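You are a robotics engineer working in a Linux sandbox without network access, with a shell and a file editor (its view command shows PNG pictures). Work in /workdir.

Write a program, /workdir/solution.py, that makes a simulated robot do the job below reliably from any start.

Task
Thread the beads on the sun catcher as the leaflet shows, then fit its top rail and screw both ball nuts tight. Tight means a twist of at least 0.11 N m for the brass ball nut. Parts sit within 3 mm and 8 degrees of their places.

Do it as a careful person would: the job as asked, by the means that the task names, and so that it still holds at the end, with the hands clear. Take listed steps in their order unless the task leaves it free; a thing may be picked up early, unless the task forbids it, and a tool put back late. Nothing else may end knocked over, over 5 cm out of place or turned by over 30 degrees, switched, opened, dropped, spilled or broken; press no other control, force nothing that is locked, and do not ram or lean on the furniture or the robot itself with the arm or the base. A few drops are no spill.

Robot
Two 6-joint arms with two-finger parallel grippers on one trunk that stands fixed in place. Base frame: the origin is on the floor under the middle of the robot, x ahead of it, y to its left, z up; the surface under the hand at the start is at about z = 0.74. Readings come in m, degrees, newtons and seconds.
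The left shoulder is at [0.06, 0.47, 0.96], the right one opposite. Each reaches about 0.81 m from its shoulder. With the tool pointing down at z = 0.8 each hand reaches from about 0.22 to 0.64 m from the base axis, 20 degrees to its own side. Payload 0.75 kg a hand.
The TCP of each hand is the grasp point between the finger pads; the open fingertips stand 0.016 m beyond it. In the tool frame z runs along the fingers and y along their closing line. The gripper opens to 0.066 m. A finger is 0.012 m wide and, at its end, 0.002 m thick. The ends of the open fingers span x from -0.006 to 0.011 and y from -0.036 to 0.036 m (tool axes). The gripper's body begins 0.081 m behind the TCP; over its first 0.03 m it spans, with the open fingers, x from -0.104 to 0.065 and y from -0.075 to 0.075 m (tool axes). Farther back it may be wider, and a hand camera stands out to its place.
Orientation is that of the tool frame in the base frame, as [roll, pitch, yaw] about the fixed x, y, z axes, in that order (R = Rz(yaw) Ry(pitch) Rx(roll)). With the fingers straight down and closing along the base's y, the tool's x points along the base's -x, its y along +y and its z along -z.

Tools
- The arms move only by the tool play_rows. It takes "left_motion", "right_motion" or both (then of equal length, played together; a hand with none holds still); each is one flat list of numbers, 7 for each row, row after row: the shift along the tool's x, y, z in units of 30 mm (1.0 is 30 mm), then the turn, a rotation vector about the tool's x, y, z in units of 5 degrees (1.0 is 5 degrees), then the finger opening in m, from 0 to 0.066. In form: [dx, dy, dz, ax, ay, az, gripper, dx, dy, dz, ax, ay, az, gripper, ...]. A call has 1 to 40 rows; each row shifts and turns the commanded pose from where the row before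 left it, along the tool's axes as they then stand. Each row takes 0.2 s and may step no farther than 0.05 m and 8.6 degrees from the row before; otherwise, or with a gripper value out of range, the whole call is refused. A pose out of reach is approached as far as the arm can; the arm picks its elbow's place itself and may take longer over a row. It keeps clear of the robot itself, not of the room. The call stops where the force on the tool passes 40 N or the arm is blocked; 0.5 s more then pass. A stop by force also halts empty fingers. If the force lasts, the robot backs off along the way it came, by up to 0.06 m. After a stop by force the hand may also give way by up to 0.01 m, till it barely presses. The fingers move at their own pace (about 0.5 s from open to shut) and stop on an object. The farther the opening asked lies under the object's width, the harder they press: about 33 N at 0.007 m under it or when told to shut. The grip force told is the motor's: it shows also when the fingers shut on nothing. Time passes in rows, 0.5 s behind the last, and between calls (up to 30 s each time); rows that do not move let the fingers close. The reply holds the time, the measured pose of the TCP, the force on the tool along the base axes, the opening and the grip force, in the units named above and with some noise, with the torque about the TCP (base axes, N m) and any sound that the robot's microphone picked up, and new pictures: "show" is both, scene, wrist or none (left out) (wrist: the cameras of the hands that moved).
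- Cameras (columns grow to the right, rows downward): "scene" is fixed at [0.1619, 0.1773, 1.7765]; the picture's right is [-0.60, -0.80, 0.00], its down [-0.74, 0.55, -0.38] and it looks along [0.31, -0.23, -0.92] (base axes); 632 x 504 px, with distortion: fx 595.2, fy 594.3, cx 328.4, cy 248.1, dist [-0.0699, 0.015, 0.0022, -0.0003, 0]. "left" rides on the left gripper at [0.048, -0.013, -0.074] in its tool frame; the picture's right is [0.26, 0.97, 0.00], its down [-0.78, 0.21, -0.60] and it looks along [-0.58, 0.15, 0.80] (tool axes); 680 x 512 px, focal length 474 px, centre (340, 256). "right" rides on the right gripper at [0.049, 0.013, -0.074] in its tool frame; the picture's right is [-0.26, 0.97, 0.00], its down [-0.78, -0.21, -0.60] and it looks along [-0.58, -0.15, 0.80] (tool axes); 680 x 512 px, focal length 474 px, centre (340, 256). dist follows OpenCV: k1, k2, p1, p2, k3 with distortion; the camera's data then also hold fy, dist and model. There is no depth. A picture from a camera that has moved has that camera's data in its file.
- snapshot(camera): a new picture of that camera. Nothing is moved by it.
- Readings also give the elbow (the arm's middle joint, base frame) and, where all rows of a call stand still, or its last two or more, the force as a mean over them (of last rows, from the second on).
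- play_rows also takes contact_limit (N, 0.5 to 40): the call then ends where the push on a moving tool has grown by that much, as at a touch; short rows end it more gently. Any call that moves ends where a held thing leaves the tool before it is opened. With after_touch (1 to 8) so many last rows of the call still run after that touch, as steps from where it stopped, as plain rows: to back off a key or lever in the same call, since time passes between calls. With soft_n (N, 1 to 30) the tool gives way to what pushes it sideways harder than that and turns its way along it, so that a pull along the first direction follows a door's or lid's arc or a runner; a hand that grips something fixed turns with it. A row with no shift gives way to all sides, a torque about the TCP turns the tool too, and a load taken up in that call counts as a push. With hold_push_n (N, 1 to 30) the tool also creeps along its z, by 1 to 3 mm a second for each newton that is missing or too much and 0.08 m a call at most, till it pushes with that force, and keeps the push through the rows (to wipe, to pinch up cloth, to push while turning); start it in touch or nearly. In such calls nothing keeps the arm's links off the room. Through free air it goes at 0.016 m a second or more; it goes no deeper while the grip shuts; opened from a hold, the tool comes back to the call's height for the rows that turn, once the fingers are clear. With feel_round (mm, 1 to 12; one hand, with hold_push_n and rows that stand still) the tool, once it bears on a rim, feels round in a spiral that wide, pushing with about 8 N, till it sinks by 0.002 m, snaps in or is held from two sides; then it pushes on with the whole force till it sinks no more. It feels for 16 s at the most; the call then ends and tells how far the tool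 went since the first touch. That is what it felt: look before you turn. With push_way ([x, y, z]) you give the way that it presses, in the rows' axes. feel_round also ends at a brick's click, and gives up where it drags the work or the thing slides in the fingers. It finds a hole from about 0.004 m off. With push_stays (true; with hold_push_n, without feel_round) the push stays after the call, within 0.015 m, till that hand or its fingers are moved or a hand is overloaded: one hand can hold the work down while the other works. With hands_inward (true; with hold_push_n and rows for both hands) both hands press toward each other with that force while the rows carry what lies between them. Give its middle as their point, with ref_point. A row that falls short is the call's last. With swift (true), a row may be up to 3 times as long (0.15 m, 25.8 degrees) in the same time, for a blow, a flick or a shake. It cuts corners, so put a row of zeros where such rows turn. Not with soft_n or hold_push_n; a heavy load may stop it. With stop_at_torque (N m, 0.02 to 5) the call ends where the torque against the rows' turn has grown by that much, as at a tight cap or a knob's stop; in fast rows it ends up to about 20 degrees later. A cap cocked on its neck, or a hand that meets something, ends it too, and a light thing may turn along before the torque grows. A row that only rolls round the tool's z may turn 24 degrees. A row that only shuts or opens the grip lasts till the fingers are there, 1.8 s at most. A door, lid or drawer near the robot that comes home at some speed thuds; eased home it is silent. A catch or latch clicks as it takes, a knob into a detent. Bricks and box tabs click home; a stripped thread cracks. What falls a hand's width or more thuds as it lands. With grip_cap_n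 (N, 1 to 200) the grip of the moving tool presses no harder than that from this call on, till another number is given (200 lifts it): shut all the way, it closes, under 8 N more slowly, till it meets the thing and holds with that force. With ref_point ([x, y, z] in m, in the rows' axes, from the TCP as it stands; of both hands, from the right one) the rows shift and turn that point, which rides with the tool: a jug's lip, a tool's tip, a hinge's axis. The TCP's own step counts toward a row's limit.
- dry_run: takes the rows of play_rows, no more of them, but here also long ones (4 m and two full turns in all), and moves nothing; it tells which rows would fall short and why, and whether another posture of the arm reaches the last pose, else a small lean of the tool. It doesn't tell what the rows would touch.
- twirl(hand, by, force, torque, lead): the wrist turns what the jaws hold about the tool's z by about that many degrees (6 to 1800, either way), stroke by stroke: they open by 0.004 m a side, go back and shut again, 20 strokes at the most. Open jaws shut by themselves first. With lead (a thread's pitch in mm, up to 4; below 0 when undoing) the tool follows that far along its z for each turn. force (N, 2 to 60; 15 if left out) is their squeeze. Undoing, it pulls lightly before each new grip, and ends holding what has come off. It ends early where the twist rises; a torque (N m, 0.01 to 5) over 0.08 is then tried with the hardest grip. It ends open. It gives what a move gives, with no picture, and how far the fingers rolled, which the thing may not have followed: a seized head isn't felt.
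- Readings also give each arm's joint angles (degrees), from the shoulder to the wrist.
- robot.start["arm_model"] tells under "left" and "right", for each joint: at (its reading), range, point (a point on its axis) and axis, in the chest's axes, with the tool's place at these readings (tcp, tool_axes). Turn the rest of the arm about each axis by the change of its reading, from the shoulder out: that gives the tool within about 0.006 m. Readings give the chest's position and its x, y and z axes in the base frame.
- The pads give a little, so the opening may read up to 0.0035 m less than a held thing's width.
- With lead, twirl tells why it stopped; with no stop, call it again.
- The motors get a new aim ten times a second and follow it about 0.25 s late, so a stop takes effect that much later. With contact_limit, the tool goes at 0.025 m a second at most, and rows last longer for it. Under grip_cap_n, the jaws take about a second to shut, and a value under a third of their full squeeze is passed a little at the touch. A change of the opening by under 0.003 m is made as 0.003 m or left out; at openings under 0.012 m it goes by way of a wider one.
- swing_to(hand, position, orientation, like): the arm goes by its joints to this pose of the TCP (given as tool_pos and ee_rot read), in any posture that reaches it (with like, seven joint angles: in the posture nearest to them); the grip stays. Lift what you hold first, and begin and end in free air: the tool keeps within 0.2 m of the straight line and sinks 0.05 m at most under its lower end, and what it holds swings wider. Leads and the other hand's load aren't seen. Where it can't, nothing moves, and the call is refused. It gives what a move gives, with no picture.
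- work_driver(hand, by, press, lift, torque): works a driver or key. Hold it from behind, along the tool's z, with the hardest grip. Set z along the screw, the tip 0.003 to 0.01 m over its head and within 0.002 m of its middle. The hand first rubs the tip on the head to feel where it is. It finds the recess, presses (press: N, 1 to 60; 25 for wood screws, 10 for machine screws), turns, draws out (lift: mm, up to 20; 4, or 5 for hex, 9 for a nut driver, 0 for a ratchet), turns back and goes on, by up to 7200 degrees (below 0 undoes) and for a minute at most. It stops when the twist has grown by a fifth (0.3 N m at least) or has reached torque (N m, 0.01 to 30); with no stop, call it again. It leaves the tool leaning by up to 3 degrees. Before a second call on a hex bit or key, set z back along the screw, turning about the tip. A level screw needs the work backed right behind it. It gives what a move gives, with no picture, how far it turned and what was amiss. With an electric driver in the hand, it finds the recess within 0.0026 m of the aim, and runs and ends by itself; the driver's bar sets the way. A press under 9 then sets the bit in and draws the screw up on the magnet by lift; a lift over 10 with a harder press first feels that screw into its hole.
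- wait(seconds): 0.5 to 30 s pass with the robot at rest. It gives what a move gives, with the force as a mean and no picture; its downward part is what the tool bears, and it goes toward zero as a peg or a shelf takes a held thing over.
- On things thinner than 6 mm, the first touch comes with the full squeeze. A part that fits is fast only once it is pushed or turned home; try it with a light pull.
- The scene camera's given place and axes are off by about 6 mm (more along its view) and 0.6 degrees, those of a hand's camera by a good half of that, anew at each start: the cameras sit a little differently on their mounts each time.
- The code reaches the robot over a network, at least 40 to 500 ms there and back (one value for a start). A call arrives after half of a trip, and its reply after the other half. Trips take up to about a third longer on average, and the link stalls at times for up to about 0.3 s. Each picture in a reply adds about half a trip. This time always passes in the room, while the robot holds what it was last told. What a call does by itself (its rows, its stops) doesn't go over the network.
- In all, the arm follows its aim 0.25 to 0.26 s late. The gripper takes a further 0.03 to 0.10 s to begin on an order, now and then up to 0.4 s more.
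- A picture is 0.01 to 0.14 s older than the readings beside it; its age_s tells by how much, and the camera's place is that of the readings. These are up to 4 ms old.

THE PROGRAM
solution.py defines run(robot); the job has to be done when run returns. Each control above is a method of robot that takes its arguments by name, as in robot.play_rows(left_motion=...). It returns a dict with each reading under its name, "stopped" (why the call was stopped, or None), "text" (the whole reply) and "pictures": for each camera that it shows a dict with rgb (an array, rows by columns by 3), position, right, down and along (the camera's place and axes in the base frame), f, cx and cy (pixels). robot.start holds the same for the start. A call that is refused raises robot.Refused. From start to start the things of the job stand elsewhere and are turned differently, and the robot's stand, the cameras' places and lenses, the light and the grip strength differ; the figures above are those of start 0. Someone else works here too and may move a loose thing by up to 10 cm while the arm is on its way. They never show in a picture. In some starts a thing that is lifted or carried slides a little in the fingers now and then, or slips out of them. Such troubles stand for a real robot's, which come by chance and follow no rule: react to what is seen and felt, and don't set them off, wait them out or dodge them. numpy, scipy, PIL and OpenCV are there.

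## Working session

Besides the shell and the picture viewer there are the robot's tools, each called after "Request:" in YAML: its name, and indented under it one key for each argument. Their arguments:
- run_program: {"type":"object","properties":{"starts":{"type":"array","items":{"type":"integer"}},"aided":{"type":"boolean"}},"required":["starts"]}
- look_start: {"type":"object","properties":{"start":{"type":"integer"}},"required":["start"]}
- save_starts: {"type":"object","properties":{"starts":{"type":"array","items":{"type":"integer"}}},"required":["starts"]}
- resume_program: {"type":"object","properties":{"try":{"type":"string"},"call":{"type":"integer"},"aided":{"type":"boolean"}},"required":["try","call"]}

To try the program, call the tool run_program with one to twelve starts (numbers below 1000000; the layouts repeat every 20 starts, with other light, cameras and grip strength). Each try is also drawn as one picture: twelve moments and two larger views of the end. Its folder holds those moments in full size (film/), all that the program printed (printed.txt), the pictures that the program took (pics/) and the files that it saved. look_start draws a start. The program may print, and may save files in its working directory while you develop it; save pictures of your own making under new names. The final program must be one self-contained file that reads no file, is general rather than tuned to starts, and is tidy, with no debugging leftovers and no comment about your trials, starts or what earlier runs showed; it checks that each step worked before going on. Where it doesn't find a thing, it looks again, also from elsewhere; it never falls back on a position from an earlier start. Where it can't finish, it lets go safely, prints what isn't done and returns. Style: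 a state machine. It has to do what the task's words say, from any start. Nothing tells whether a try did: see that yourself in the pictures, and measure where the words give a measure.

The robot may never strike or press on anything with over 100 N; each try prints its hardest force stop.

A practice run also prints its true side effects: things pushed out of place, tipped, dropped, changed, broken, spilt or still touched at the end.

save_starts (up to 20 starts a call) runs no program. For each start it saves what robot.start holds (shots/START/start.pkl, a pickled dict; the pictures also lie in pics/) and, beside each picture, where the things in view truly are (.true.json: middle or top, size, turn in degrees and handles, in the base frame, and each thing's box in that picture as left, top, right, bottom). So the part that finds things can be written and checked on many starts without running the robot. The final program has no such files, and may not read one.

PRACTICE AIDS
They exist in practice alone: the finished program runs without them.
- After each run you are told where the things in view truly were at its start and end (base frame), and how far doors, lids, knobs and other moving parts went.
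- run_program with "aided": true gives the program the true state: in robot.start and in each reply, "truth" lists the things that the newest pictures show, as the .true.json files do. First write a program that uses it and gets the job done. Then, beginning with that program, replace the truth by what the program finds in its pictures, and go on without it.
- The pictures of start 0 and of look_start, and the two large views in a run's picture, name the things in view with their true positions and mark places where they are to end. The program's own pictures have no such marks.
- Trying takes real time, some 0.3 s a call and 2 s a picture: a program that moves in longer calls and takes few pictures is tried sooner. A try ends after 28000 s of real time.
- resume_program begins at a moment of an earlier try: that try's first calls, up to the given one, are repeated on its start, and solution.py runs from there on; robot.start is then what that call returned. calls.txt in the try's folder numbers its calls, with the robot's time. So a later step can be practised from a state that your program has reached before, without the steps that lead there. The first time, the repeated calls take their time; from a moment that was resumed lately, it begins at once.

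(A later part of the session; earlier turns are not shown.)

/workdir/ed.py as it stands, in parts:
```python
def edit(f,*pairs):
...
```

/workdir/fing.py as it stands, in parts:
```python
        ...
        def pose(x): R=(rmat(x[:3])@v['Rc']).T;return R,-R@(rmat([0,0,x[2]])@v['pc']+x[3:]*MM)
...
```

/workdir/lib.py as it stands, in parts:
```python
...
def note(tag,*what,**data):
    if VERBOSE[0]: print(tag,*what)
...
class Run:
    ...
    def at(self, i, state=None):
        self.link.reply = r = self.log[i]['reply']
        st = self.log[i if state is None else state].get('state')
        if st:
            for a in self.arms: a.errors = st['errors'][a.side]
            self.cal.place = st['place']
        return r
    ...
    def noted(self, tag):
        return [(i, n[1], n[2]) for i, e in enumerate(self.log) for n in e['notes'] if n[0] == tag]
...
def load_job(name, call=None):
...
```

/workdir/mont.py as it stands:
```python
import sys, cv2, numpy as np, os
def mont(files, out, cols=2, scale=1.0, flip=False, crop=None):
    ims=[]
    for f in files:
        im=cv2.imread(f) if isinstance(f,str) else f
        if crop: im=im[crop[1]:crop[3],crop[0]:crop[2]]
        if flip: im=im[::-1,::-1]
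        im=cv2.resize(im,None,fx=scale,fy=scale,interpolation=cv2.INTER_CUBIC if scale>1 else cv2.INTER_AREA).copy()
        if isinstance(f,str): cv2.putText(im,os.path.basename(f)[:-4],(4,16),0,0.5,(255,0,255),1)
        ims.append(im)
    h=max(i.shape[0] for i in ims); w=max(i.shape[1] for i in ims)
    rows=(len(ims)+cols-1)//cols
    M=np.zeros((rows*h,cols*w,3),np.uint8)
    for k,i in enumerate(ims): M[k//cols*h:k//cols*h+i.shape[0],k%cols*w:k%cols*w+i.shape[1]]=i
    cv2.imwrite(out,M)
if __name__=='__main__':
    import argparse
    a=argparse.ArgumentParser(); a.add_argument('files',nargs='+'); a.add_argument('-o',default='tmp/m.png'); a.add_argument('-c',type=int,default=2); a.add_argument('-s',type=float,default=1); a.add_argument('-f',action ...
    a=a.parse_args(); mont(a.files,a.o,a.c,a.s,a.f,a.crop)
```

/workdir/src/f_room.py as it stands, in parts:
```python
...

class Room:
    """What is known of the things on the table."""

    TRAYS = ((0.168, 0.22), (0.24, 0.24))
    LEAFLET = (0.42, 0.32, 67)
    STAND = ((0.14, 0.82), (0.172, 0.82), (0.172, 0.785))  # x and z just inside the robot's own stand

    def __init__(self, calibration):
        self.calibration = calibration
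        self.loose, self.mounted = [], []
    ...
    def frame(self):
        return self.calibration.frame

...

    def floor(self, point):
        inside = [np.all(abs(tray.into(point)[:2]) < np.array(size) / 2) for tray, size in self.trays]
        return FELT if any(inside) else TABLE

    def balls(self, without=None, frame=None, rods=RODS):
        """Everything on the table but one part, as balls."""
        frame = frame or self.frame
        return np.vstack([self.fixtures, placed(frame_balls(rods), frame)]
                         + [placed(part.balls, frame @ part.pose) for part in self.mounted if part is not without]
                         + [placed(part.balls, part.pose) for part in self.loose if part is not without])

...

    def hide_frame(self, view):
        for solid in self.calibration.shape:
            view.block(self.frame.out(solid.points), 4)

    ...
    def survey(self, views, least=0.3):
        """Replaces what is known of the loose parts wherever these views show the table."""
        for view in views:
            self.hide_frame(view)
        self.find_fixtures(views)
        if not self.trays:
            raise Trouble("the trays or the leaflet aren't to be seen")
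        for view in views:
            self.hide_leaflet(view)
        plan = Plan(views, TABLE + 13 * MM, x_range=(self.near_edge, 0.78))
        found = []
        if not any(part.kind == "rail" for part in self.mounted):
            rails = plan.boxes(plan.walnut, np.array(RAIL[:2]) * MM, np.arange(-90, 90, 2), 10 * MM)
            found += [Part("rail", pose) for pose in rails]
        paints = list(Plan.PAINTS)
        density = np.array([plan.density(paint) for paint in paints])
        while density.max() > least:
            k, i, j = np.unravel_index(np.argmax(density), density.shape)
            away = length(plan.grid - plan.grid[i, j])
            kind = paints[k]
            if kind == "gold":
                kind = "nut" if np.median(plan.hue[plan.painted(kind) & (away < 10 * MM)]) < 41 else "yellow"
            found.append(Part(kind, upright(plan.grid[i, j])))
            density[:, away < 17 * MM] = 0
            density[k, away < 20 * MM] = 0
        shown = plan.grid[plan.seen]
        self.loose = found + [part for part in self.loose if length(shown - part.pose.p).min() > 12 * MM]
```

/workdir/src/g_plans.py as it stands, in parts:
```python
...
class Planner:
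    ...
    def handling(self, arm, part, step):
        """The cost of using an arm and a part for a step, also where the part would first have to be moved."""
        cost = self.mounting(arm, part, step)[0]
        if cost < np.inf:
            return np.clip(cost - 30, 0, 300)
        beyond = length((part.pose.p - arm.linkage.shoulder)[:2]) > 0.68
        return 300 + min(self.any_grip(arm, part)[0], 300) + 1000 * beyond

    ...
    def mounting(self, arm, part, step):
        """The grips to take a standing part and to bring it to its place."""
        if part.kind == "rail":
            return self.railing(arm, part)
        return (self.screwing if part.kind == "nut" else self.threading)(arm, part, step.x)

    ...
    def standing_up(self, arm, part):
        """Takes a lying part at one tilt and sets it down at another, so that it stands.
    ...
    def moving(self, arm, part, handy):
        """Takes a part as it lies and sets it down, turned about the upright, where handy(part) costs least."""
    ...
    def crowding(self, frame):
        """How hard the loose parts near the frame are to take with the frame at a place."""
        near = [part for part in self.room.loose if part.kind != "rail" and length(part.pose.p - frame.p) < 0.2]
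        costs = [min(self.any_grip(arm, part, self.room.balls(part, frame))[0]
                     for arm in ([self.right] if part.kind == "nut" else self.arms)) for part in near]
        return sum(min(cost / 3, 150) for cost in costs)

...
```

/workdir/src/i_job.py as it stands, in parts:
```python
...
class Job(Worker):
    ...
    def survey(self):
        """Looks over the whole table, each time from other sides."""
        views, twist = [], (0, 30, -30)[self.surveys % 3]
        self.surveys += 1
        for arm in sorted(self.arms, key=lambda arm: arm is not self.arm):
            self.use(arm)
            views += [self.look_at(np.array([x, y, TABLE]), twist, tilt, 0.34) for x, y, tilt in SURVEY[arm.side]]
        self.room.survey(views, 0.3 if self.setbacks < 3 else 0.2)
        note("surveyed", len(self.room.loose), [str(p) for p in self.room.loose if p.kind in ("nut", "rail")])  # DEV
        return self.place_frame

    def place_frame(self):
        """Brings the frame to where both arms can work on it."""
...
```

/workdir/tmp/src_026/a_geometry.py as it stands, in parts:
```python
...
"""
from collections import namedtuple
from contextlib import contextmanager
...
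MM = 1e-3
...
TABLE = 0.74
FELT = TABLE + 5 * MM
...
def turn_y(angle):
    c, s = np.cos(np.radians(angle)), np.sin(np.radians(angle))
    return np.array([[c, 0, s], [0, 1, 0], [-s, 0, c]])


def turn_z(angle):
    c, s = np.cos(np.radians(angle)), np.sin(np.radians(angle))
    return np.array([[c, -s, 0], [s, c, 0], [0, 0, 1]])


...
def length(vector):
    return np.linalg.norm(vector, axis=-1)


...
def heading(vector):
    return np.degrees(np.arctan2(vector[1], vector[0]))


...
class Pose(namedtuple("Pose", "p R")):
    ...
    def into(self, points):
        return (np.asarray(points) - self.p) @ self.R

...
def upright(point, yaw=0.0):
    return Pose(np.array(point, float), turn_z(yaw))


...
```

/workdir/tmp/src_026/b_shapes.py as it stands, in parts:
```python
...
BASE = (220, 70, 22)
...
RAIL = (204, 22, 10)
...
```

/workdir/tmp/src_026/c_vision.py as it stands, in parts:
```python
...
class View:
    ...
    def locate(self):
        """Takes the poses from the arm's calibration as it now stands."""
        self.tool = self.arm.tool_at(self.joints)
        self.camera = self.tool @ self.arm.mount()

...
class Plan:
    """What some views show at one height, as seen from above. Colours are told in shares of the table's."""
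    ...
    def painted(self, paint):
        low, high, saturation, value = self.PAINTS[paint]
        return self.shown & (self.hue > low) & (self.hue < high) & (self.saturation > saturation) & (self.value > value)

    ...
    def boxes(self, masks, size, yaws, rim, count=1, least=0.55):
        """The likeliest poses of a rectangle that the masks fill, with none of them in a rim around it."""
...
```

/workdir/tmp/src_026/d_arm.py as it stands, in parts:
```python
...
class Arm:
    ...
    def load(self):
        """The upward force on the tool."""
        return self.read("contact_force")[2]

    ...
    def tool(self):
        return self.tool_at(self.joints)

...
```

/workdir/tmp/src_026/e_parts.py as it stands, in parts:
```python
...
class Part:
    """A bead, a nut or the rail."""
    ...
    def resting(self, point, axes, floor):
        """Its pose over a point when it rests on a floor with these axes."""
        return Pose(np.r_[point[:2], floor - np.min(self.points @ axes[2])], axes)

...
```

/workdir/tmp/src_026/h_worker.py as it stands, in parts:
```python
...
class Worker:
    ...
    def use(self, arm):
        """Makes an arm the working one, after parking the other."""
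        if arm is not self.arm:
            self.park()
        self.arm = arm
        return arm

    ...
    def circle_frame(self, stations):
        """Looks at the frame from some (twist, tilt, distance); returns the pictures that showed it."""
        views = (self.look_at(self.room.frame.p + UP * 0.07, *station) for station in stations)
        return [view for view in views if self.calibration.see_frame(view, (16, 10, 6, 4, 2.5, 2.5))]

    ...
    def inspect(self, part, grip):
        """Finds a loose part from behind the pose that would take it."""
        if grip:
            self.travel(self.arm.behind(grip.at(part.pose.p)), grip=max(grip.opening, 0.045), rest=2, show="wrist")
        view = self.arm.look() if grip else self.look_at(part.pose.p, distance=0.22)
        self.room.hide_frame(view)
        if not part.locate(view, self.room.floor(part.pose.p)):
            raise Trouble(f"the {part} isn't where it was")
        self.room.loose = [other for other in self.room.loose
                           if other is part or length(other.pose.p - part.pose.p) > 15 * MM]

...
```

Request:
run_program:
  starts: [13,14,15,16,17,18,19]
  aided: true

```text
start 13: the program ran to its end; ended at 1860 s after 1002 calls; force stops 0; side effects: none; picture: runs/027_start13/film.png
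truly, at the start (base frame, m): sun catcher frame middle [0.475, 0.005, 0.812], turned -87.0 degrees; big blue round bead middle [0.392, 0.12, 0.75], turned 17.0 degrees; big green bicone bead middle [0.349, 0.26, 0.755], turned -87.0 degrees; big yellow round bead middle [0.438, -0.323, 0.755], turned 106.0 degrees; big red barrel bead middle [0.36, -0.163, 0.75], turned -23.0 degrees; big purple bicone bead middle [0.328, 0.128, 0.75], turned 166.0 degrees; big green bicone bead middle [0.416, -0.404, 0.755], turned -121.0 degrees; big yellow round bead middle [0.357, 0.378, 0.75], turned 158.0 degrees; big orange round bead middle [0.396, -0.226, 0.755], turned 32.0 degrees; big blue round bead middle [0.421, 0.201, 0.755], turned -178.0 degrees; big red barrel bead middle [0.445, -0.153, 0.75], turned 149.0 degrees; big blue round bead middle [0.467, 0.248, 0.755], turned -90.0 degrees; big green bicone bead middle [0.52, 0.38, 0.75], turned -93.0 degrees; big yellow round bead middle [0.377, 0.188, 0.755], turned 98.0 degrees; big red barrel bead middle [0.349, 0.324, 0.755], turned 157.0 degrees; big purple bicone bead middle [0.317, -0.282, 0.755], turned -14.0 degrees
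truly, at the end (base frame, m): sun catcher frame middle [0.339, -0.034, 0.812], turned -37.0 degrees; big blue round bead middle [0.339, -0.035, 0.832], turned 110.0 degrees; big green bicone bead middle [0.37, -0.058, 0.792], turned 27.0 degrees; big yellow round bead middle [0.307, -0.01, 0.812], turned 22.0 degrees; big red barrel bead middle [0.307, -0.01, 0.832], turned 37.0 degrees; big purple bicone bead middle [0.371, -0.059, 0.852], turned -71.0 degrees; big green bicone bead middle [0.307, -0.01, 0.792], turned -77.0 degrees; big yellow round bead middle [0.339, -0.034, 0.792], turned -57.0 degrees; big orange round bead middle [0.339, -0.035, 0.812], turned -40.0 degrees; big blue round bead middle [0.37, -0.058, 0.772], turned 36.0 degrees; big red barrel bead middle [0.37, -0.058, 0.832], turned -179.0 degrees; big blue round bead middle [0.307, -0.01, 0.772], turned -167.0 degrees; big green bicone bead middle [0.339, -0.034, 0.772], turned 64.0 degrees; big yellow round bead middle [0.37, -0.058, 0.812], turned -71.0 degrees; big red barrel bead middle [0.339, -0.035, 0.852], turned -25.0 degrees; big purple bicone bead middle [0.307, -0.011, 0.852], turned -41.0 degrees
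The nut at 88 mm took a twist of 0.17 N m.
The nut at -88 mm took a twist of 0.18 N m.
The sun catcher is assembled.
cpu 78 calls 1003

start 14: the program ran to its end; ended at 1725 s after 931 calls; force stops 0; side effects: none; picture: runs/027_start14/film.png
truly, at the start (base frame, m): sun catcher frame middle [0.392, -0.055, 0.812], turned 32.0 degrees; big blue round bead middle [0.4, 0.147, 0.755], turned 15.0 degrees; big green bicone bead middle [0.353, 0.144, 0.755], turned -74.0 degrees; big yellow round bead middle [0.437, -0.251, 0.755], turned -25.0 degrees; big red barrel bead middle [0.358, -0.311, 0.755], turned -4.0 degrees; big purple bicone bead middle [0.351, 0.099, 0.755], turned -132.0 degrees; big green bicone bead middle [0.287, -0.473, 0.75], turned -100.0 degrees; big yellow round bead middle [0.37, 0.246, 0.755], turned -84.0 degrees; big orange round bead middle [0.409, -0.351, 0.755], turned -81.0 degrees; big blue round bead middle [0.368, 0.196, 0.755], turned -88.0 degrees; big red barrel bead middle [0.429, -0.289, 0.755], turned 5.0 degrees; big blue round bead middle [0.463, 0.192, 0.755], turned -88.0 degrees; big green bicone bead middle [0.395, 0.33, 0.75], turned 137.0 degrees; big yellow round bead middle [0.457, 0.155, 0.755], turned -1.0 degrees; big red barrel bead middle [0.464, 0.253, 0.755], turned -1.0 degrees; big purple bicone bead middle [0.337, -0.378, 0.755], turned 32.0 degrees
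truly, at the end (base frame, m): sun catcher frame middle [0.27, -0.088, 0.812], turned 92.0 degrees; big blue round bead middle [0.27, -0.088, 0.832], turned -110.0 degrees; big green bicone bead middle [0.268, -0.048, 0.792], turned 108.0 degrees; big yellow round bead middle [0.27, -0.087, 0.792], turned -23.0 degrees; big red barrel bead middle [0.272, -0.127, 0.832], turned 27.0 degrees; big purple bicone bead middle [0.268, -0.048, 0.852], turned -44.0 degrees; big green bicone bead middle [0.272, -0.128, 0.792], turned -51.0 degrees; big yellow round bead middle [0.272, -0.127, 0.812], turned 43.0 degrees; big orange round bead middle [0.269, -0.088, 0.812], turned -9.0 degrees; big blue round bead middle [0.272, -0.128, 0.772], turned 43.0 degrees; big red barrel bead middle [0.268, -0.048, 0.832], turned 1.0 degrees; big blue round bead middle [0.268, -0.048, 0.772], turned -170.0 degrees; big green bicone bead middle [0.27, -0.087, 0.772], turned -6.0 degrees; big yellow round bead middle [0.268, -0.048, 0.812], turned -68.0 degrees; big red barrel bead middle [0.27, -0.088, 0.852], turned 138.0 degrees; big purple bicone bead middle [0.272, -0.127, 0.852], turned 77.0 degrees
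The nut at 88 mm took a twist of 0.22 N m.
The nut at -88 mm took a twist of 0.19 N m.
The sun catcher is assembled.
cpu 79 calls 932

start 15: the program ran to its end; ended at 1899 s after 988 calls; force stops 0; side effects: none; picture: runs/027_start15/film.png
truly, at the start (base frame, m): sun catcher frame middle [0.53, -0.107, 0.812], turned -19.0 degrees; big blue round bead middle [0.472, 0.198, 0.755], turned 154.0 degrees; big green bicone bead middle [0.436, 0.072, 0.75], turned -170.0 degrees; big yellow round bead middle [0.542, -0.27, 0.755], turned 3.0 degrees; big red barrel bead middle [0.441, -0.334, 0.755], turned -90.0 degrees; big purple bicone bead middle [0.476, 0.139, 0.755], turned 165.0 degrees; big green bicone bead middle [0.377, -0.404, 0.75], turned 154.0 degrees; big yellow round bead middle [0.586, 0.292, 0.755], turned 142.0 degrees; big orange round bead middle [0.546, -0.32, 0.755], turned -126.0 degrees; big blue round bead middle [0.422, 0.161, 0.75], turned 119.0 degrees; big red barrel bead middle [0.49, -0.254, 0.755], turned 22.0 degrees; big blue round bead middle [0.567, 0.198, 0.755], turned -90.0 degrees; big green bicone bead middle [0.587, 0.247, 0.755], turned 178.0 degrees; big yellow round bead middle [0.571, 0.127, 0.755], turned -90.0 degrees; big red barrel bead middle [0.502, 0.284, 0.755], turned 138.0 degrees; big purple bicone bead middle [0.377, -0.458, 0.75], turned 106.0 degrees
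truly, at the end (base frame, m): sun catcher frame middle [0.346, -0.093, 0.812], turned 84.0 degrees; big blue round bead middle [0.35, -0.054, 0.772], turned 42.0 degrees; big green bicone bead middle [0.35, -0.054, 0.792], turned -82.0 degrees; big yellow round bead middle [0.346, -0.093, 0.792], turned 57.0 degrees; big red barrel bead middle [0.35, -0.054, 0.832], turned -142.0 degrees; big purple bicone bead middle [0.342, -0.132, 0.852], turned -115.0 degrees; big green bicone bead middle [0.346, -0.092, 0.772], turned 140.0 degrees; big yellow round bead middle [0.342, -0.132, 0.812], turned -119.0 degrees; big orange round bead middle [0.346, -0.093, 0.812], turned 143.0 degrees; big blue round bead middle [0.342, -0.132, 0.772], turned 67.0 degrees; big red barrel bead middle [0.342, -0.132, 0.832], turned -51.0 degrees; big blue round bead middle [0.346, -0.093, 0.832], turned -165.0 degrees; big green bicone bead middle [0.342, -0.132, 0.792], turned 132.0 degrees; big yellow round bead middle [0.35, -0.054, 0.812], turned -125.0 degrees; big red barrel bead middle [0.346, -0.093, 0.852], turned -7.0 degrees; big purple bicone bead middle [0.35, -0.054, 0.852], turned 74.0 degrees
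Setback: the rail isn't where it was.
The nut at 88 mm took a twist of 0.17 N m.
The nut at -88 mm took a twist of 0.20 N m.
The sun catcher is assembled.
cpu 80 calls 989

start 16: the program ran to its end; ended at 2272 s after 955 calls; force stops 0; side effects: none; picture: runs/027_start16/film.png
truly, at the start (base frame, m): sun catcher frame middle [0.484, -0.152, 0.812], turned -15.0 degrees; big blue round bead middle [0.5, 0.01, 0.75], turned -53.0 degrees; big green bicone bead middle [0.421, 0.101, 0.75], turned -114.0 degrees; big yellow round bead middle [0.47, -0.26, 0.75], turned 16.0 degrees; big red barrel bead middle [0.529, -0.338, 0.755], turned -4.0 degrees; big purple bicone bead middle [0.565, 0.16, 0.755], turned 65.0 degrees; big green bicone bead middle [0.41, -0.391, 0.755], turned 51.0 degrees; big yellow round bead middle [0.624, 0.277, 0.75], turned -177.0 degrees; big orange round bead middle [0.565, -0.259, 0.75], turned -156.0 degrees; big blue round bead middle [0.57, 0.091, 0.755], turned 133.0 degrees; big red barrel bead middle [0.478, -0.393, 0.755], turned 24.0 degrees; big blue round bead middle [0.426, 0.003, 0.75], turned 26.0 degrees; big green bicone bead middle [0.412, 0.257, 0.75], turned -28.0 degrees; big yellow round bead middle [0.475, 0.107, 0.755], turned 9.0 degrees; big red barrel bead middle [0.577, 0.225, 0.755], turned 77.0 degrees; big purple bicone bead middle [0.442, -0.521, 0.755], turned 20.0 degrees
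truly, at the end (base frame, m): sun catcher frame middle [0.353, -0.106, 0.812], turned -87.0 degrees; big blue round bead middle [0.353, -0.105, 0.832], turned 118.0 degrees; big green bicone bead middle [0.355, -0.146, 0.792], turned 159.0 degrees; big yellow round bead middle [0.353, -0.106, 0.792], turned 10.0 degrees; big red barrel bead middle [0.355, -0.146, 0.832], turned -85.0 degrees; big purple bicone bead middle [0.355, -0.146, 0.852], turned -52.0 degrees; big green bicone bead middle [0.353, -0.105, 0.772], turned 36.0 degrees; big yellow round bead middle [0.351, -0.066, 0.812], turned 51.0 degrees; big orange round bead middle [0.353, -0.105, 0.812], turned -124.0 degrees; big blue round bead middle [0.351, -0.067, 0.772], turned 51.0 degrees; big red barrel bead middle [0.351, -0.066, 0.832], turned -6.0 degrees; big blue round bead middle [0.355, -0.145, 0.772], turned 52.0 degrees; big green bicone bead middle [0.351, -0.066, 0.792], turned 80.0 degrees; big yellow round bead middle [0.355, -0.146, 0.812], turned 42.0 degrees; big red barrel bead middle [0.353, -0.105, 0.852], turned -17.0 degrees; big purple bicone bead middle [0.351, -0.066, 0.852], turned 85.0 degrees
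The nut at 88 mm took a twist of 0.19 N m.
The nut at -88 mm took a twist of 0.19 N m.
The sun catcher is assembled.
cpu 63 calls 956

start 17: the program ran to its end; ended at 1807 s after 962 calls; force stops 0; side effects: none; picture: runs/027_start17/film.png
truly, at the start (base frame, m): sun catcher frame middle [0.397, -0.087, 0.812], turned 32.0 degrees; big blue round bead middle [0.404, 0.212, 0.755], turned 0.0 degrees; big green bicone bead middle [0.478, 0.165, 0.755], turned 0.0 degrees; big yellow round bead middle [0.34, -0.279, 0.755], turned -90.0 degrees; big red barrel bead middle [0.433, -0.25, 0.755], turned -51.0 degrees; big purple bicone bead middle [0.374, 0.076, 0.75], turned -138.0 degrees; big green bicone bead middle [0.397, -0.45, 0.755], turned 87.0 degrees; big yellow round bead middle [0.32, 0.225, 0.755], turned -89.0 degrees; big orange round bead middle [0.447, -0.297, 0.755], turned -84.0 degrees; big blue round bead middle [0.449, 0.217, 0.755], turned 40.0 degrees; big red barrel bead middle [0.322, -0.206, 0.75], turned -62.0 degrees; big green bicone bead middle [0.329, 0.199, 0.755], turned -177.0 degrees; big yellow round bead middle [0.421, 0.089, 0.75], turned -24.0 degrees; big red barrel bead middle [0.498, 0.329, 0.75], turned 121.0 degrees; big purple bicone bead middle [0.386, -0.395, 0.755], turned -177.0 degrees; top rail middle [0.493, -0.35, 0.75], turned -90.0 degrees
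truly, at the end (base frame, m): sun catcher frame middle [0.348, -0.071, 0.812], turned -36.0 degrees; big blue round bead middle [0.316, -0.048, 0.772], turned 79.0 degrees; big green bicone bead middle [0.38, -0.095, 0.792], turned -110.0 degrees; big yellow round bead middle [0.348, -0.071, 0.792], turned -156.0 degrees; big red barrel bead middle [0.347, -0.071, 0.852], turned 7.0 degrees; big purple bicone bead middle [0.38, -0.095, 0.852], turned -22.0 degrees; big green bicone bead middle [0.348, -0.071, 0.772], turned -28.0 degrees; big yellow round bead middle [0.316, -0.047, 0.812], turned 98.0 degrees; big orange round bead middle [0.347, -0.071, 0.812], turned -108.0 degrees; big blue round bead middle [0.38, -0.095, 0.772], turned -103.0 degrees; big red barrel bead middle [0.38, -0.095, 0.832], turned -33.0 degrees; big blue round bead middle [0.347, -0.071, 0.832], turned -162.0 degrees; big green bicone bead middle [0.316, -0.048, 0.792], turned 41.0 degrees; big yellow round bead middle [0.38, -0.095, 0.812], turned 48.0 degrees; big red barrel bead middle [0.316, -0.047, 0.832], turned -90.0 degrees; big purple bicone bead middle [0.316, -0.047, 0.852], turned 144.0 degrees
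Setback: the right arm stopped: stopped in row 33 (right hand): the held thing left the tool; the commanded pose is now the measured one.
The nut at 88 mm took a twist of 0.23 N m.
The nut at -88 mm took a twist of 0.19 N m.
The sun catcher is assembled.
cpu 66 calls 963

start 18: the program ran to its end; ended at 2109 s after 1070 calls; force stops 0; side effects: none; picture: runs/027_start18/film.png
truly, at the start (base frame, m): sun catcher frame middle [0.462, -0.068, 0.812], turned 86.0 degrees; big blue round bead middle [0.418, 0.198, 0.755], turned 0.0 degrees; big green bicone bead middle [0.326, 0.17, 0.755], turned -36.0 degrees; big yellow round bead middle [0.428, -0.258, 0.755], turned -147.0 degrees; big red barrel bead middle [0.326, -0.361, 0.755], turned 97.0 degrees; big purple bicone bead middle [0.501, 0.147, 0.755], turned -83.0 degrees; big green bicone bead middle [0.335, -0.45, 0.755], turned 154.0 degrees; big yellow round bead middle [0.512, 0.316, 0.75], turned 180.0 degrees; big orange round bead middle [0.367, -0.281, 0.755], turned -40.0 degrees; big blue round bead middle [0.424, 0.076, 0.75], turned -106.0 degrees; big red barrel bead middle [0.437, -0.211, 0.75], turned 37.0 degrees; big blue round bead middle [0.356, 0.05, 0.75], turned 91.0 degrees; big green bicone bead middle [0.412, 0.266, 0.755], turned -42.0 degrees; big yellow round bead middle [0.478, 0.21, 0.755], turned 149.0 degrees; big red barrel bead middle [0.32, 0.316, 0.749], turned 169.0 degrees; big purple bicone bead middle [0.446, -0.445, 0.755], turned -171.0 degrees
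truly, at the end (base frame, m): sun catcher frame middle [0.309, -0.085, 0.812], turned 97.0 degrees; big blue round bead middle [0.314, -0.124, 0.772], turned 159.0 degrees; big green bicone bead middle [0.303, -0.046, 0.792], turned 136.0 degrees; big yellow round bead middle [0.314, -0.124, 0.812], turned 155.0 degrees; big red barrel bead middle [0.303, -0.046, 0.832], turned 63.0 degrees; big purple bicone bead middle [0.304, -0.046, 0.852], turned 170.0 degrees; big green bicone bead middle [0.309, -0.085, 0.772], turned 71.0 degrees; big yellow round bead middle [0.309, -0.085, 0.792], turned -64.0 degrees; big orange round bead middle [0.308, -0.085, 0.812], turned -64.0 degrees; big blue round bead middle [0.304, -0.046, 0.772], turned 15.0 degrees; big red barrel bead middle [0.309, -0.085, 0.852], turned -45.0 degrees; big blue round bead middle [0.308, -0.085, 0.832], turned -139.0 degrees; big green bicone bead middle [0.314, -0.124, 0.792], turned 144.0 degrees; big yellow round bead middle [0.303, -0.046, 0.812], turned 1.0 degrees; big red barrel bead middle [0.314, -0.124, 0.832], turned 110.0 degrees; big purple bicone bead middle [0.314, -0.124, 0.852], turned -85.0 degrees
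Setback: the yellow bead isn't where it was.
The nut at 88 mm took a twist of 0.21 N m.
The nut at -88 mm took a twist of 0.19 N m.
The sun catcher is assembled.
cpu 77 calls 1071

start 19: the program ran to its end; ended at 2568 s after 1122 calls; force stops 0; side effects: none; picture: runs/027_start19/film.png
truly, at the start (base frame, m): sun catcher frame middle [0.38, -0.134, 0.812], turned -103.0 degrees; big blue round bead middle [0.475, 0.011, 0.75], turned -55.0 degrees; big green bicone bead middle [0.369, 0.076, 0.755], turned -90.0 degrees; big yellow round bead middle [0.427, -0.33, 0.755], turned -24.0 degrees; big red barrel bead middle [0.341, -0.39, 0.755], turned -92.0 degrees; big purple bicone bead middle [0.322, 0.104, 0.751], turned -5.0 degrees; big green bicone bead middle [0.331, -0.436, 0.755], turned -179.0 degrees; big yellow round bead middle [0.323, 0.279, 0.75], turned 85.0 degrees; big orange round bead middle [0.33, -0.341, 0.755], turned 122.0 degrees; big blue round bead middle [0.404, 0.165, 0.755], turned 121.0 degrees; big red barrel bead middle [0.394, -0.409, 0.755], turned 101.0 degrees; big blue round bead middle [0.467, 0.148, 0.755], turned -90.0 degrees; big green bicone bead middle [0.314, 0.179, 0.75], turned -137.0 degrees; big yellow round bead middle [0.448, 0.062, 0.755], turned -61.0 degrees; big red barrel bead middle [0.457, 0.203, 0.755], turned -123.0 degrees; big purple bicone bead middle [0.378, -0.494, 0.755], turned -79.0 degrees
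truly, at the end (base frame, m): sun catcher frame middle [0.262, -0.092, 0.812], turned -91.0 degrees; big blue round bead middle [0.262, -0.092, 0.832], turned 85.0 degrees; big green bicone bead middle [0.263, -0.052, 0.792], turned 59.0 degrees; big purple bicone bead middle [0.263, -0.053, 0.852], turned -27.0 degrees; big yellow round bead middle [0.262, -0.092, 0.792], turned -97.0 degrees; big orange round bead middle [0.262, -0.092, 0.812], turned 124.0 degrees; big red barrel bead middle [0.264, -0.053, 0.832], turned -76.0 degrees; big blue round bead middle [0.263, -0.053, 0.772], turned 134.0 degrees; big yellow round bead middle [0.263, -0.053, 0.812], turned -2.0 degrees; top rail middle [0.262, -0.092, 0.87], turned -91.0 degrees; brass ball nut middle [0.26, -0.18, 0.888], turned -36.0 degrees; brass ball nut middle [0.264, -0.005, 0.888], turned 20.0 degrees; cream felt tray middle [0.419, -0.409, 0.746], turned -92.0 degrees; white felt tray middle [0.418, 0.15, 0.746], turned -90.0 degrees
Setback: the blue bead isn't where it was.
Setback: the right arm stopped: stopped in row 12 (right hand): the held thing left the tool; the commanded pose is now the measured one.
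Setback: the right arm stopped: stopped in row 16 (right hand): the held thing left the tool; the commanded pose is now the measured one.
Setback: the purple bead isn't to be seen in the fingers.
Setback: the right arm stopped: stopped in row 6 (right hand): the held thing left the tool; the commanded pose is now the measured one.
The nut at 88 mm took a twist of 0.17 N m.
The nut at -88 mm took a twist of 0.17 N m.
The sun catcher is assembled.
cpu 104 calls 1123
```

```bash
cd /workdir && cat > t30.py <<'EOF'
from lib import *
for name in sys.argv[1:]:
  for d in sorted(glob.glob('runs/' + name)):
    R = Run(os.path.basename(d))
    for i, what, _ in R.noted('TROUBLE'):
        e = R.log[i]; R.at(i)
        side = 'left' if 'left_motion' in e['args'] else 'right'
        arm = R.arms[side == 'right']
        print(os.path.basename(d), i, what[0][:70], '|', '>'.join(e['stack'][3:-2]), side, (arm.tool.p * 1000).round(), round(arm.opening * 1000, 1))
        def tr(k):
            out = {}
            for j in range(0, k + 1):
                for t in R.log[j]['reply'].get('truth', []) or []:
                    out[t.get('id', t['name'])] = t
            return out
EOF
python t30.py '026*' '027*'; python - <<'EOF'
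import pickle
L = pickle.load(open('/workdir/runs/027_start19/log.pkl','rb'))
print(L[0]['reply']['truth'][:3])
EOF
```

```text
026_start10 244 the left arm stopped: stopped in row 4 (left hand): the held thing lef | thread>slip_on>look_beside>travel>go left [402. 250. 884.] 0.0
026_start10 480 the right arm stopped: stopped in row 4 (right hand): the held thing l | thread>slip_on>look_beside>travel>go right [ 385. -393.  879.] 0.0
026_start10 635 the nut didn't come up | regrasp>take right [ 405. -344.  792.] 0.0
026_start13 194 the yellow bead has turned in the fingers | thread>slip_on>look_beside>go left [296.  -8. 909.] 20.1
026_start13 302 the green bead isn't in the fingers | fetch>take left [342. 257. 787.] 15.5
026_start13 335 the fingers don't get down around the green bead | regrasp>take>reach_round>sink left [323. 263. 768.] 35.0
026_start13 366 the fingers don't get down around the green bead | regrasp>take>reach_round>sink left [323. 269. 769.] 34.7
026_start13 395 the fingers don't get down around the green bead | regrasp>take>reach_round>sink left [322. 263. 767.] 34.4
026_start13 423 the fingers don't get down around the green bead | regrasp>take>reach_round>sink left [323. 272. 766.] 35.3
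026_start13 452 the fingers don't get down around the green bead | regrasp>take>reach_round>sink left [323. 270. 767.] 35.3
026_start13 485 the fingers don't get down around the green bead | regrasp>take>reach_round>sink left [323. 266. 768.] 34.7
026_start13 515 the fingers don't get down around the green bead | regrasp>take>reach_round>sink left [322. 262. 769.] 35.7
027_start15 585 the rail isn't where it was | fetch>inspect>travel>go right [ 593. -351.  822.] 45.0
027_start17 634 the right arm stopped: stopped in row 33 (right hand): the held thing  | regrasp>put_down>travel>go right [ 412. -296.  807.] 0.0
027_start18 327 the yellow bead isn't where it was | fetch>inspect>travel>go left [483. 179. 812.] 44.6
027_start19 152 the blue bead isn't where it was | fetch>inspect>travel>go left [451. 121. 813.] 44.8
027_start19 419 the right arm stopped: stopped in row 12 (right hand): the held thing  | thread>slip_on>look_beside>travel>go right [ 349. -234.  943.] 0.0
027_start19 529 the right arm stopped: stopped in row 16 (right hand): the held thing  | thread>slip_on>look_beside>travel>go right [ 300. -191.  944.] 0.0
027_start19 617 the purple bead isn't to be seen in the fingers | thread>slip_on>look_beside>travel>go left [269.  -7. 925.] 18.4
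027_start19 795 the right arm stopped: stopped in row 6 (right hand): the held thing l | regrasp>put_down>travel>go right [ 335. -500.  940.] 0.0
[{'name': 'sun catcher frame', 'centre': [0.38, -0.134, 0.812], 'size': [0.22, 0.07, 0.144], 'yaw': -103.0, 'tilt': 0, 'foot_top_z': [0.74, 0.884]}, {'name': 'big blue round bead', 'centre': [0.475, 0.011, 0.75], 'size': [0.023, 0.023, 0.02], 'yaw': -55.0, 'tilt': 0, 'foot_top_z': [0.74, 0.76]}, {'name': 'big green bicone bead', 'centre': [0.369, 0.076, 0.755], 'size': [0.024, 0.024, 0.02], 'yaw': -90.0, 'tilt': 0, 'foot_top_z': [0.745, 0.765]}]
```

View /workdir/runs/027_start19/film.png

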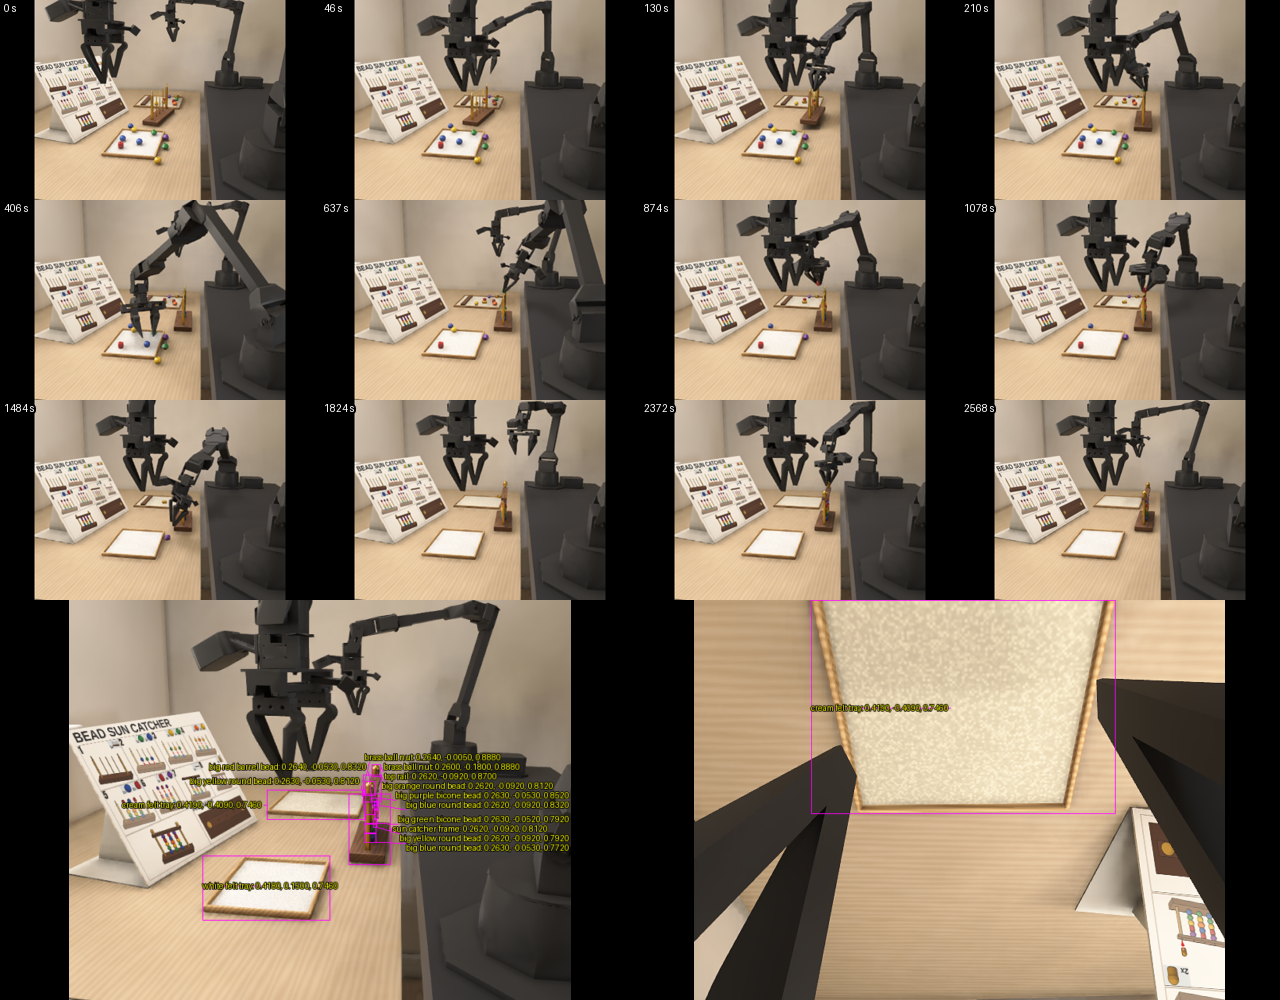

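```bash
cd /workdir && for r in 026_start10 027_start17 027_start19 027_start15 027_start18; do echo == $r; grep -E "chosen|TROUBLE|frame plan|regrasp [0-9i]" runs/$r/notes.txt | grep -B2 -A3 TROUBLE | cut -c1-150; done
```

```text
== 026_start10
[200 385s] chosen Step(kind='yellow', x=0, z=51.7) right [ 0.29 -0.23  0.75]
[232 436s] chosen Step(kind='green', x=40, z=51.7) left [0.4  0.25 0.75]
[244 456s] TROUBLE the left arm stopped: stopped in row 4 (left hand): the held thing left the tool; the commanded pose is now the measured one
[267 510s] chosen Step(kind='green', x=40, z=51.7) left [0.4  0.25 0.75]
[295 566s] chosen Step(kind='orange', x=0, z=71.5) right [ 0.39 -0.21  0.75]
[323 618s] chosen Step(kind='yellow', x=-40, z=71.5) left [0.31 0.34 0.75]
--
[439 837s] chosen Step(kind='blue', x=0, z=91.3) left [0.33 0.11 0.75]
[467 889s] chosen Step(kind='purple', x=-40, z=111.100) right [ 0.39 -0.4   0.75]
[480 919s] TROUBLE the right arm stopped: stopped in row 4 (right hand): the held thing left the tool; the commanded pose is now the measured one
[503 975s] chosen Step(kind='purple', x=-40, z=111.100) left [0.4  0.12 0.75]
[532 1027s] chosen Step(kind='purple', x=40, z=111.100) right [ 0.38 -0.4   0.75]
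[561 1078s] chosen Step(kind='red', x=0, z=111.100) right [ 0.29 -0.15  0.75]
--
[624 1190s] state regrasp 624
[624 1190s] regrasp 21.707 ((-40.076, 48, 0.032), array([ 0.43, -0.32,  0.76]), -7.883, 31.999)
[635 1212s] TROUBLE the nut didn't come up
[655 1258s] chosen Step(kind='nut', x=-88, z=152.950) right [ 0.41 -0.34  0.75]
[657 1264s] state regrasp 657
[657 1264s] regrasp 21.083 ((126.912, -32, 0.032), array([ 0.43, -0.32,  0.76]), -17.883, 50.0)
== 027_start17
[623 1158s] state regrasp 623
[623 1158s] regrasp 103.948 ((2.792, -15, 0.032), array([ 0.41, -0.29,  0.76]), 66.965, 49.999)
[634 1183s] TROUBLE the right arm stopped: stopped in row 33 (right hand): the held thing left the tool; the commanded pose is now the measured one
[655 1234s] chosen Step(kind='nut', x=88, z=152.950) right [ 0.39 -0.32  0.75]
[657 1242s] state regrasp 657
[657 1242s] regrasp 22.984 ((-123.143, -32, 0.032), array([ 0.41, -0.29,  0.76]), 67.096, 49.999)
== 027_start19
[100 229s] chosen Step(kind='blue', x=-40, z=31.9) left [0.41 0.16 0.75]
[151 330s] chosen Step(kind='blue', x=40, z=31.9) left [0.47 0.14 0.75]
[152 335s] TROUBLE the blue bead isn't where it was
[172 393s] chosen Step(kind='blue', x=40, z=31.9) left [0.38 0.18 0.75]
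[198 454s] chosen Step(kind='yellow', x=0, z=51.7) left [0.33 0.28 0.75]
[223 511s] chosen Step(kind='green', x=-40, z=51.7) left [0.32 0.18 0.75]
--
[378 843s] chosen Step(kind='red', x=-40, z=91.3) right [ 0.34 -0.39  0.75]
[406 900s] chosen Step(kind='red', x=40, z=91.3) right [ 0.4  -0.41  0.75]
[419 927s] TROUBLE the right arm stopped: stopped in row 12 (right hand): the held thing left the tool; the commanded pose is now the measured one
[442 992s] chosen Step(kind='red', x=40, z=91.3) right [ 0.35 -0.38  0.75]
[444 1002s] state regrasp 444
[444 1002s] regrasp 26.420 ((86.133, -32, 0.032), array([ 0.44, -0.35,  0.75]), 57.466, 50.0)
[488 1097s] chosen Step(kind='blue', x=0, z=91.3) right [0.48 0.01 0.75]
[517 1159s] chosen Step(kind='purple', x=-40, z=111.100) right [ 0.38 -0.5   0.75]
[529 1193s] TROUBLE the right arm stopped: stopped in row 16 (right hand): the held thing left the tool; the commanded pose is now the measured one
[552 1257s] chosen Step(kind='purple', x=-40, z=111.100) right [ 0.32 -0.27  0.75]
[579 1320s] chosen Step(kind='red', x=0, z=111.100) left [0.46 0.2  0.75]
[606 1379s] chosen Step(kind='purple', x=40, z=111.100) left [0.33 0.1  0.75]
[617 1407s] TROUBLE the purple bead isn't to be seen in the fingers
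[643 1474s] chosen Step(kind='purple', x=40, z=111.100) right [0.32 0.1  0.75]
[644 1484s] state regrasp 644
[644 1484s] regrasp 148.094 ((47.130, 15, 0.028), array([ 0.37, -0.21,  0.75]), 59.552, 31.999)
--
[784 1790s] state regrasp 784
[784 1790s] regrasp 59.009 ((36.805, -32, 0.027), array([ 0.46, -0.47,  0.76]), -39.971, 49.999)
[795 1815s] TROUBLE the right arm stopped: stopped in row 6 (right hand): the held thing left the tool; the commanded pose is now the measured one
[815 1867s] chosen Step(kind='nut', x=88, z=152.950) right [ 0.32 -0.51  0.75]
[817 1878s] state regrasp 817
[817 1878s] regrasp 18.156 ((315.913, 0, 0.032), array([ 0.46, -0.47,  0.75]), -149.971, 0.0)
== 027_start15
[552 1043s] chosen Step(kind='purple', x=40, z=111.100) left [0.47 0.14 0.75]
[583 1106s] chosen Step(kind='rail', x=0, z=129.7) right [ 0.59 -0.35  0.75]
[585 1114s] TROUBLE the rail isn't where it was
[605 1161s] chosen Step(kind='rail', x=0, z=129.7) right [ 0.56 -0.36  0.75]
[643 1225s] chosen Step(kind='nut', x=-88, z=152.950) right [ 0.56 -0.49  0.75]
[644 1230s] state regrasp 644
== 027_start18
[300 608s] chosen Step(kind='yellow', x=-40, z=71.5) right [ 0.43 -0.26  0.75]
[325 654s] chosen Step(kind='yellow', x=40, z=71.5) left [0.48 0.21 0.75]
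[327 661s] TROUBLE the yellow bead isn't where it was
[347 711s] chosen Step(kind='yellow', x=40, z=71.5) left [0.39 0.21 0.75]
[378 772s] chosen Step(kind='red', x=-40, z=91.3) left [0.32 0.32 0.75]
[379 776s] state regrasp 379
```

```bash
cd /workdir && cat > tmp/e.py <<'EOF'
import sys; sys.path.insert(0,'/workdir')
from ed import edit
edit('src/f_room.py',
 (('''    def floor(self, point):''', '''    def balls(self, without'''), '''    def floor(self, point):
        """The height of what lies under a point: the frame's base, a tray's felt or the table."""
        tops = [(self.frame, np.array(BASE[:2]) * MM, TABLE + BASE[2] * MM)] + [(*tray, FELT) for tray in self.trays]
        return max([z for pose, size, z in tops if np.all(2 * abs(pose.into(point)[:2]) < size)], default=TABLE)

'''),
 ('''    def hide_frame(self, view):
        for solid in self.calibration.shape:
''', '''    def hide_frame(self, view, base=True):
        for solid in self.calibration.shape[0 if base else 1:]:
'''),
 (('''        found = []
        if not any(part.kind == "rail"''', '''        shown = plan.grid'''), '''        found = painted_parts(plan, least)
        if not any(part.kind == "rail" for part in self.mounted):
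            rails = plan.boxes(plan.walnut, np.array(RAIL[:2]) * MM, np.arange(-90, 90, 2), 10 * MM)
            found += [Part("rail", pose) for pose in rails]
'''),
 ('''> 12 * MM]
''', '''> 12 * MM]

    def search_frame(self, views, kinds):
        """Adds the parts of some kinds that lie on the frame's base or close beside it."""
        x, y = self.frame.p[:2]
        for on_base in (True, False):
            for view in views:
                self.hide_frame(view, not on_base)
            height = TABLE + (11 + BASE[2] * on_base) * MM
            plan = Plan(views, height, x_range=(x - 0.15, x + 0.15), y_range=(y - 0.15, y + 0.15))
            self.loose += [part for part in painted_parts(plan, 0.25)
                           if part.kind in kinds and (self.floor(part.pose.p) > FELT) == on_base
                           and all(length((part.pose.p - other.pose.p)[:2]) > 18 * MM for other in self.loose)]
'''),
 ('''class Room:
''', '''def painted_parts(plan, least):
    """The beads and nuts in a plan, as patches of their paints with at least this density."""
    paints, parts = list(Plan.PAINTS), []
    density = np.array([plan.density(paint) for paint in paints])
    while density.max() > least:
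        k, i, j = np.unravel_index(np.argmax(density), density.shape)
        away = length(plan.grid - plan.grid[i, j])
        kind = paints[k]
        if kind == "gold":
            kind = "nut" if np.median(plan.hue[plan.painted(kind) & (away < 10 * MM)]) < 41 else "yellow"
        parts.append(Part(kind, upright(plan.grid[i, j])))
        density[:, away < 17 * MM] = 0
        density[k, away < 20 * MM] = 0
    return parts


class Room:
'''))
edit('src/f_room.py', ('def search_frame(self, views, kinds)', 'def search_base(self, views, kinds)'))
edit('src/h_worker.py',
 ('''        self.room.hide_frame(view)
        if not part.locate(view, self.room.floor(part.pose.p)):
            raise Trouble''', '''        floor = self.room.floor(part.pose.p)
        self.room.hide_frame(view, floor <= FELT)
        if not part.locate(view, floor):
            self.room.loose.remove(part)
            raise Trouble'''))
edit('src/i_job.py',
 ('''        return self.place_frame

    def place_frame''', '''        return self.search if self.lost else self.place_frame

    @property
    def lost(self):
        """The kinds of parts of which fewer lie about than are still needed."""
        needed = Counter(step.kind for stage in self.todo for step in stage if step.kind != "twist")
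        return needed - Counter(part.kind for part in self.room.loose)

    def search(self):
        """Looks from all sides for lost parts that have fallen onto the frame's base or beside it."""
        views = []
        for arm in sorted(self.arms, key=lambda arm: arm is not self.arm):
            self.use(arm)
            views += self.circle_frame(((0, 15, 0.24), (60, 0, 0.24), (0, -30, 0.24), (-60, 0, 0.24)))
        if views:
            self.room.search_base(views, self.lost)
        note("searched", len(views), self.lost, [(str(p), p.pose.p) for p in self.room.loose if length(p.pose.p - self.room.frame.p) < 0.15])  # DEV
        return self.place_frame

    def place_frame'''))
edit('src/a_geometry.py', ('from collections import namedtuple', 'from collections import Counter, namedtuple'))
EOF
python tmp/e.py && cat > t31.py <<'EOF'
from lib import *
R, job, st = load_job(sys.argv[1], int(sys.argv[2]))
room, pl = job.room, job.planner
print(st, room.frame.p, heading(room.frame.R[:, 0]), len(room.mounted))
rng = np.random.default_rng(0)
step = [s for s in job.todo if s][0][0]
for x, y in ((-65, 20), (-20, 24), (20, -24), (65, -15), (64, 0), (100, 20), (0, 48), (30, -48)):
  for lying in (0, 1):
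    part = Part(step.kind, None); p = room.frame.out([x * MM, y * MM, 0])
    part.pose = part.resting(p, turn_z(rng.uniform(0, 360)) @ turn_y(90 * lying), room.floor(p))
    room.loose.append(part); out = []; t = time.time()
    for arm in job.arms:
        c = [pl.handling(arm, part, step), pl.mounting(arm, part, step)[0] if part.stands else pl.standing_up(arm, part)[0]]
        if c[1] == np.inf: c.append(pl.moving(arm, part, lambda part: pl.mounting(arm, part, step) if part.stands else pl.standing_up(arm, part))[0])
        out.append(np.round(c))
    print(x, y, lying, out, 'crowd', round(pl.crowding(room.frame)), round(time.time() - t))
    room.loose.remove(part)
EOF
python t31.py 027_start19 380; python t31.py 027_start17 380
```

```text
fetch [ 0.27 -0.09  0.74] 91.20758734003107 9
-65 20 0 [array([600.,  inf,  inf]), array([600.,  inf,  inf])] crowd 150 13
-65 20 1 [array([600.,  inf,  inf]), array([600.,  inf,  inf])] crowd 150 8
-20 24 0 [array([600.,  inf,  inf]), array([600.,  inf,  inf])] crowd 150 12
-20 24 1 [array([600.,  inf,  inf]), array([600.,  inf,  inf])] crowd 150 8
20 -24 0 [array([600.,  inf,  inf]), array([600.,  inf,   2.])] crowd 150 12
20 -24 1 [array([600.,  inf,  inf]), array([600.,  inf,  37.])] crowd 150 15
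65 -15 0 [array([600.,  inf,  inf]), array([68., 98.])] crowd 41 9
65 -15 1 [array([600.,  inf,  inf]), array([98., inf, 37.])] crowd 43 12
64 0 0 [array([600.,  inf,  inf]), array([600.,  inf,  inf])] crowd 150 13
64 0 1 [array([600.,  inf,  inf]), array([600.,  inf,  inf])] crowd 150 10
100 20 0 [array([600.,  inf,  inf]), array([600.,  inf,  inf])] crowd 150 12
100 20 1 [array([600.,  inf,  inf]), array([600.,  inf,  inf])] crowd 150 10
0 48 0 [array([600.,  inf,  inf]), array([600.,  inf,  inf])] crowd 150 11
0 48 1 [array([600.,  inf,  inf]), array([600.,  inf,  inf])] crowd 150 9
30 -48 0 [array([600.,  inf,  inf]), array([ 0., 24.])] crowd 25 6
30 -48 1 [array([600.,  inf,  inf]), array([ 0., inf, 33.])] crowd 23 12
thread [ 0.36 -0.06  0.74] -31.856485575690947 9
-65 20 0 [array([399.,  inf,  12.]), array([600.,  inf,  inf])] crowd 35 15
-65 20 1 [array([600.,  inf,  inf]), array([600.,  inf,  inf])] crowd 152 11
-20 24 0 [array([600.,  inf,  12.]), array([600.,  inf,  inf])] crowd 152 14
-20 24 1 [array([600.,  inf,  inf]), array([600.,  inf,  inf])] crowd 152 10
20 -24 0 [array([600.,  inf,  inf]), array([600.,  inf,  inf])] crowd 152 12
20 -24 1 [array([600.,  inf,  inf]), array([600.,  inf,  inf])] crowd 152 9
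65 -15 0 [array([600.,  inf,  inf]), array([399.,  inf,  13.])] crowd 35 11
65 -15 1 [array([600.,  inf,  inf]), array([600.,  inf,  42.])] crowd 152 15
64 0 0 [array([600.,  inf,  inf]), array([600.,  inf,  inf])] crowd 152 11
64 0 1 [array([600.,  inf,  inf]), array([600.,  inf,  inf])] crowd 152 8
100 20 0 [array([1600.,   inf,   10.]), array([600.,  inf,  inf])] crowd 152 10
100 20 1 [array([1600.,   inf,   inf]), array([600.,  inf,  inf])] crowd 152 8
0 48 0 [array([10., 40.]), array([600.,  inf,  inf])] crowd 25 9
0 48 1 [array([ 7., inf, 33.]), array([600.,  inf,  inf])] crowd 23 8
30 -48 0 [array([600.,  inf,  inf]), array([600.,  inf,  13.])] crowd 152 11
30 -48 1 [array([600.,  inf,  inf]), array([600.,  inf,  41.])] crowd 152 14
```

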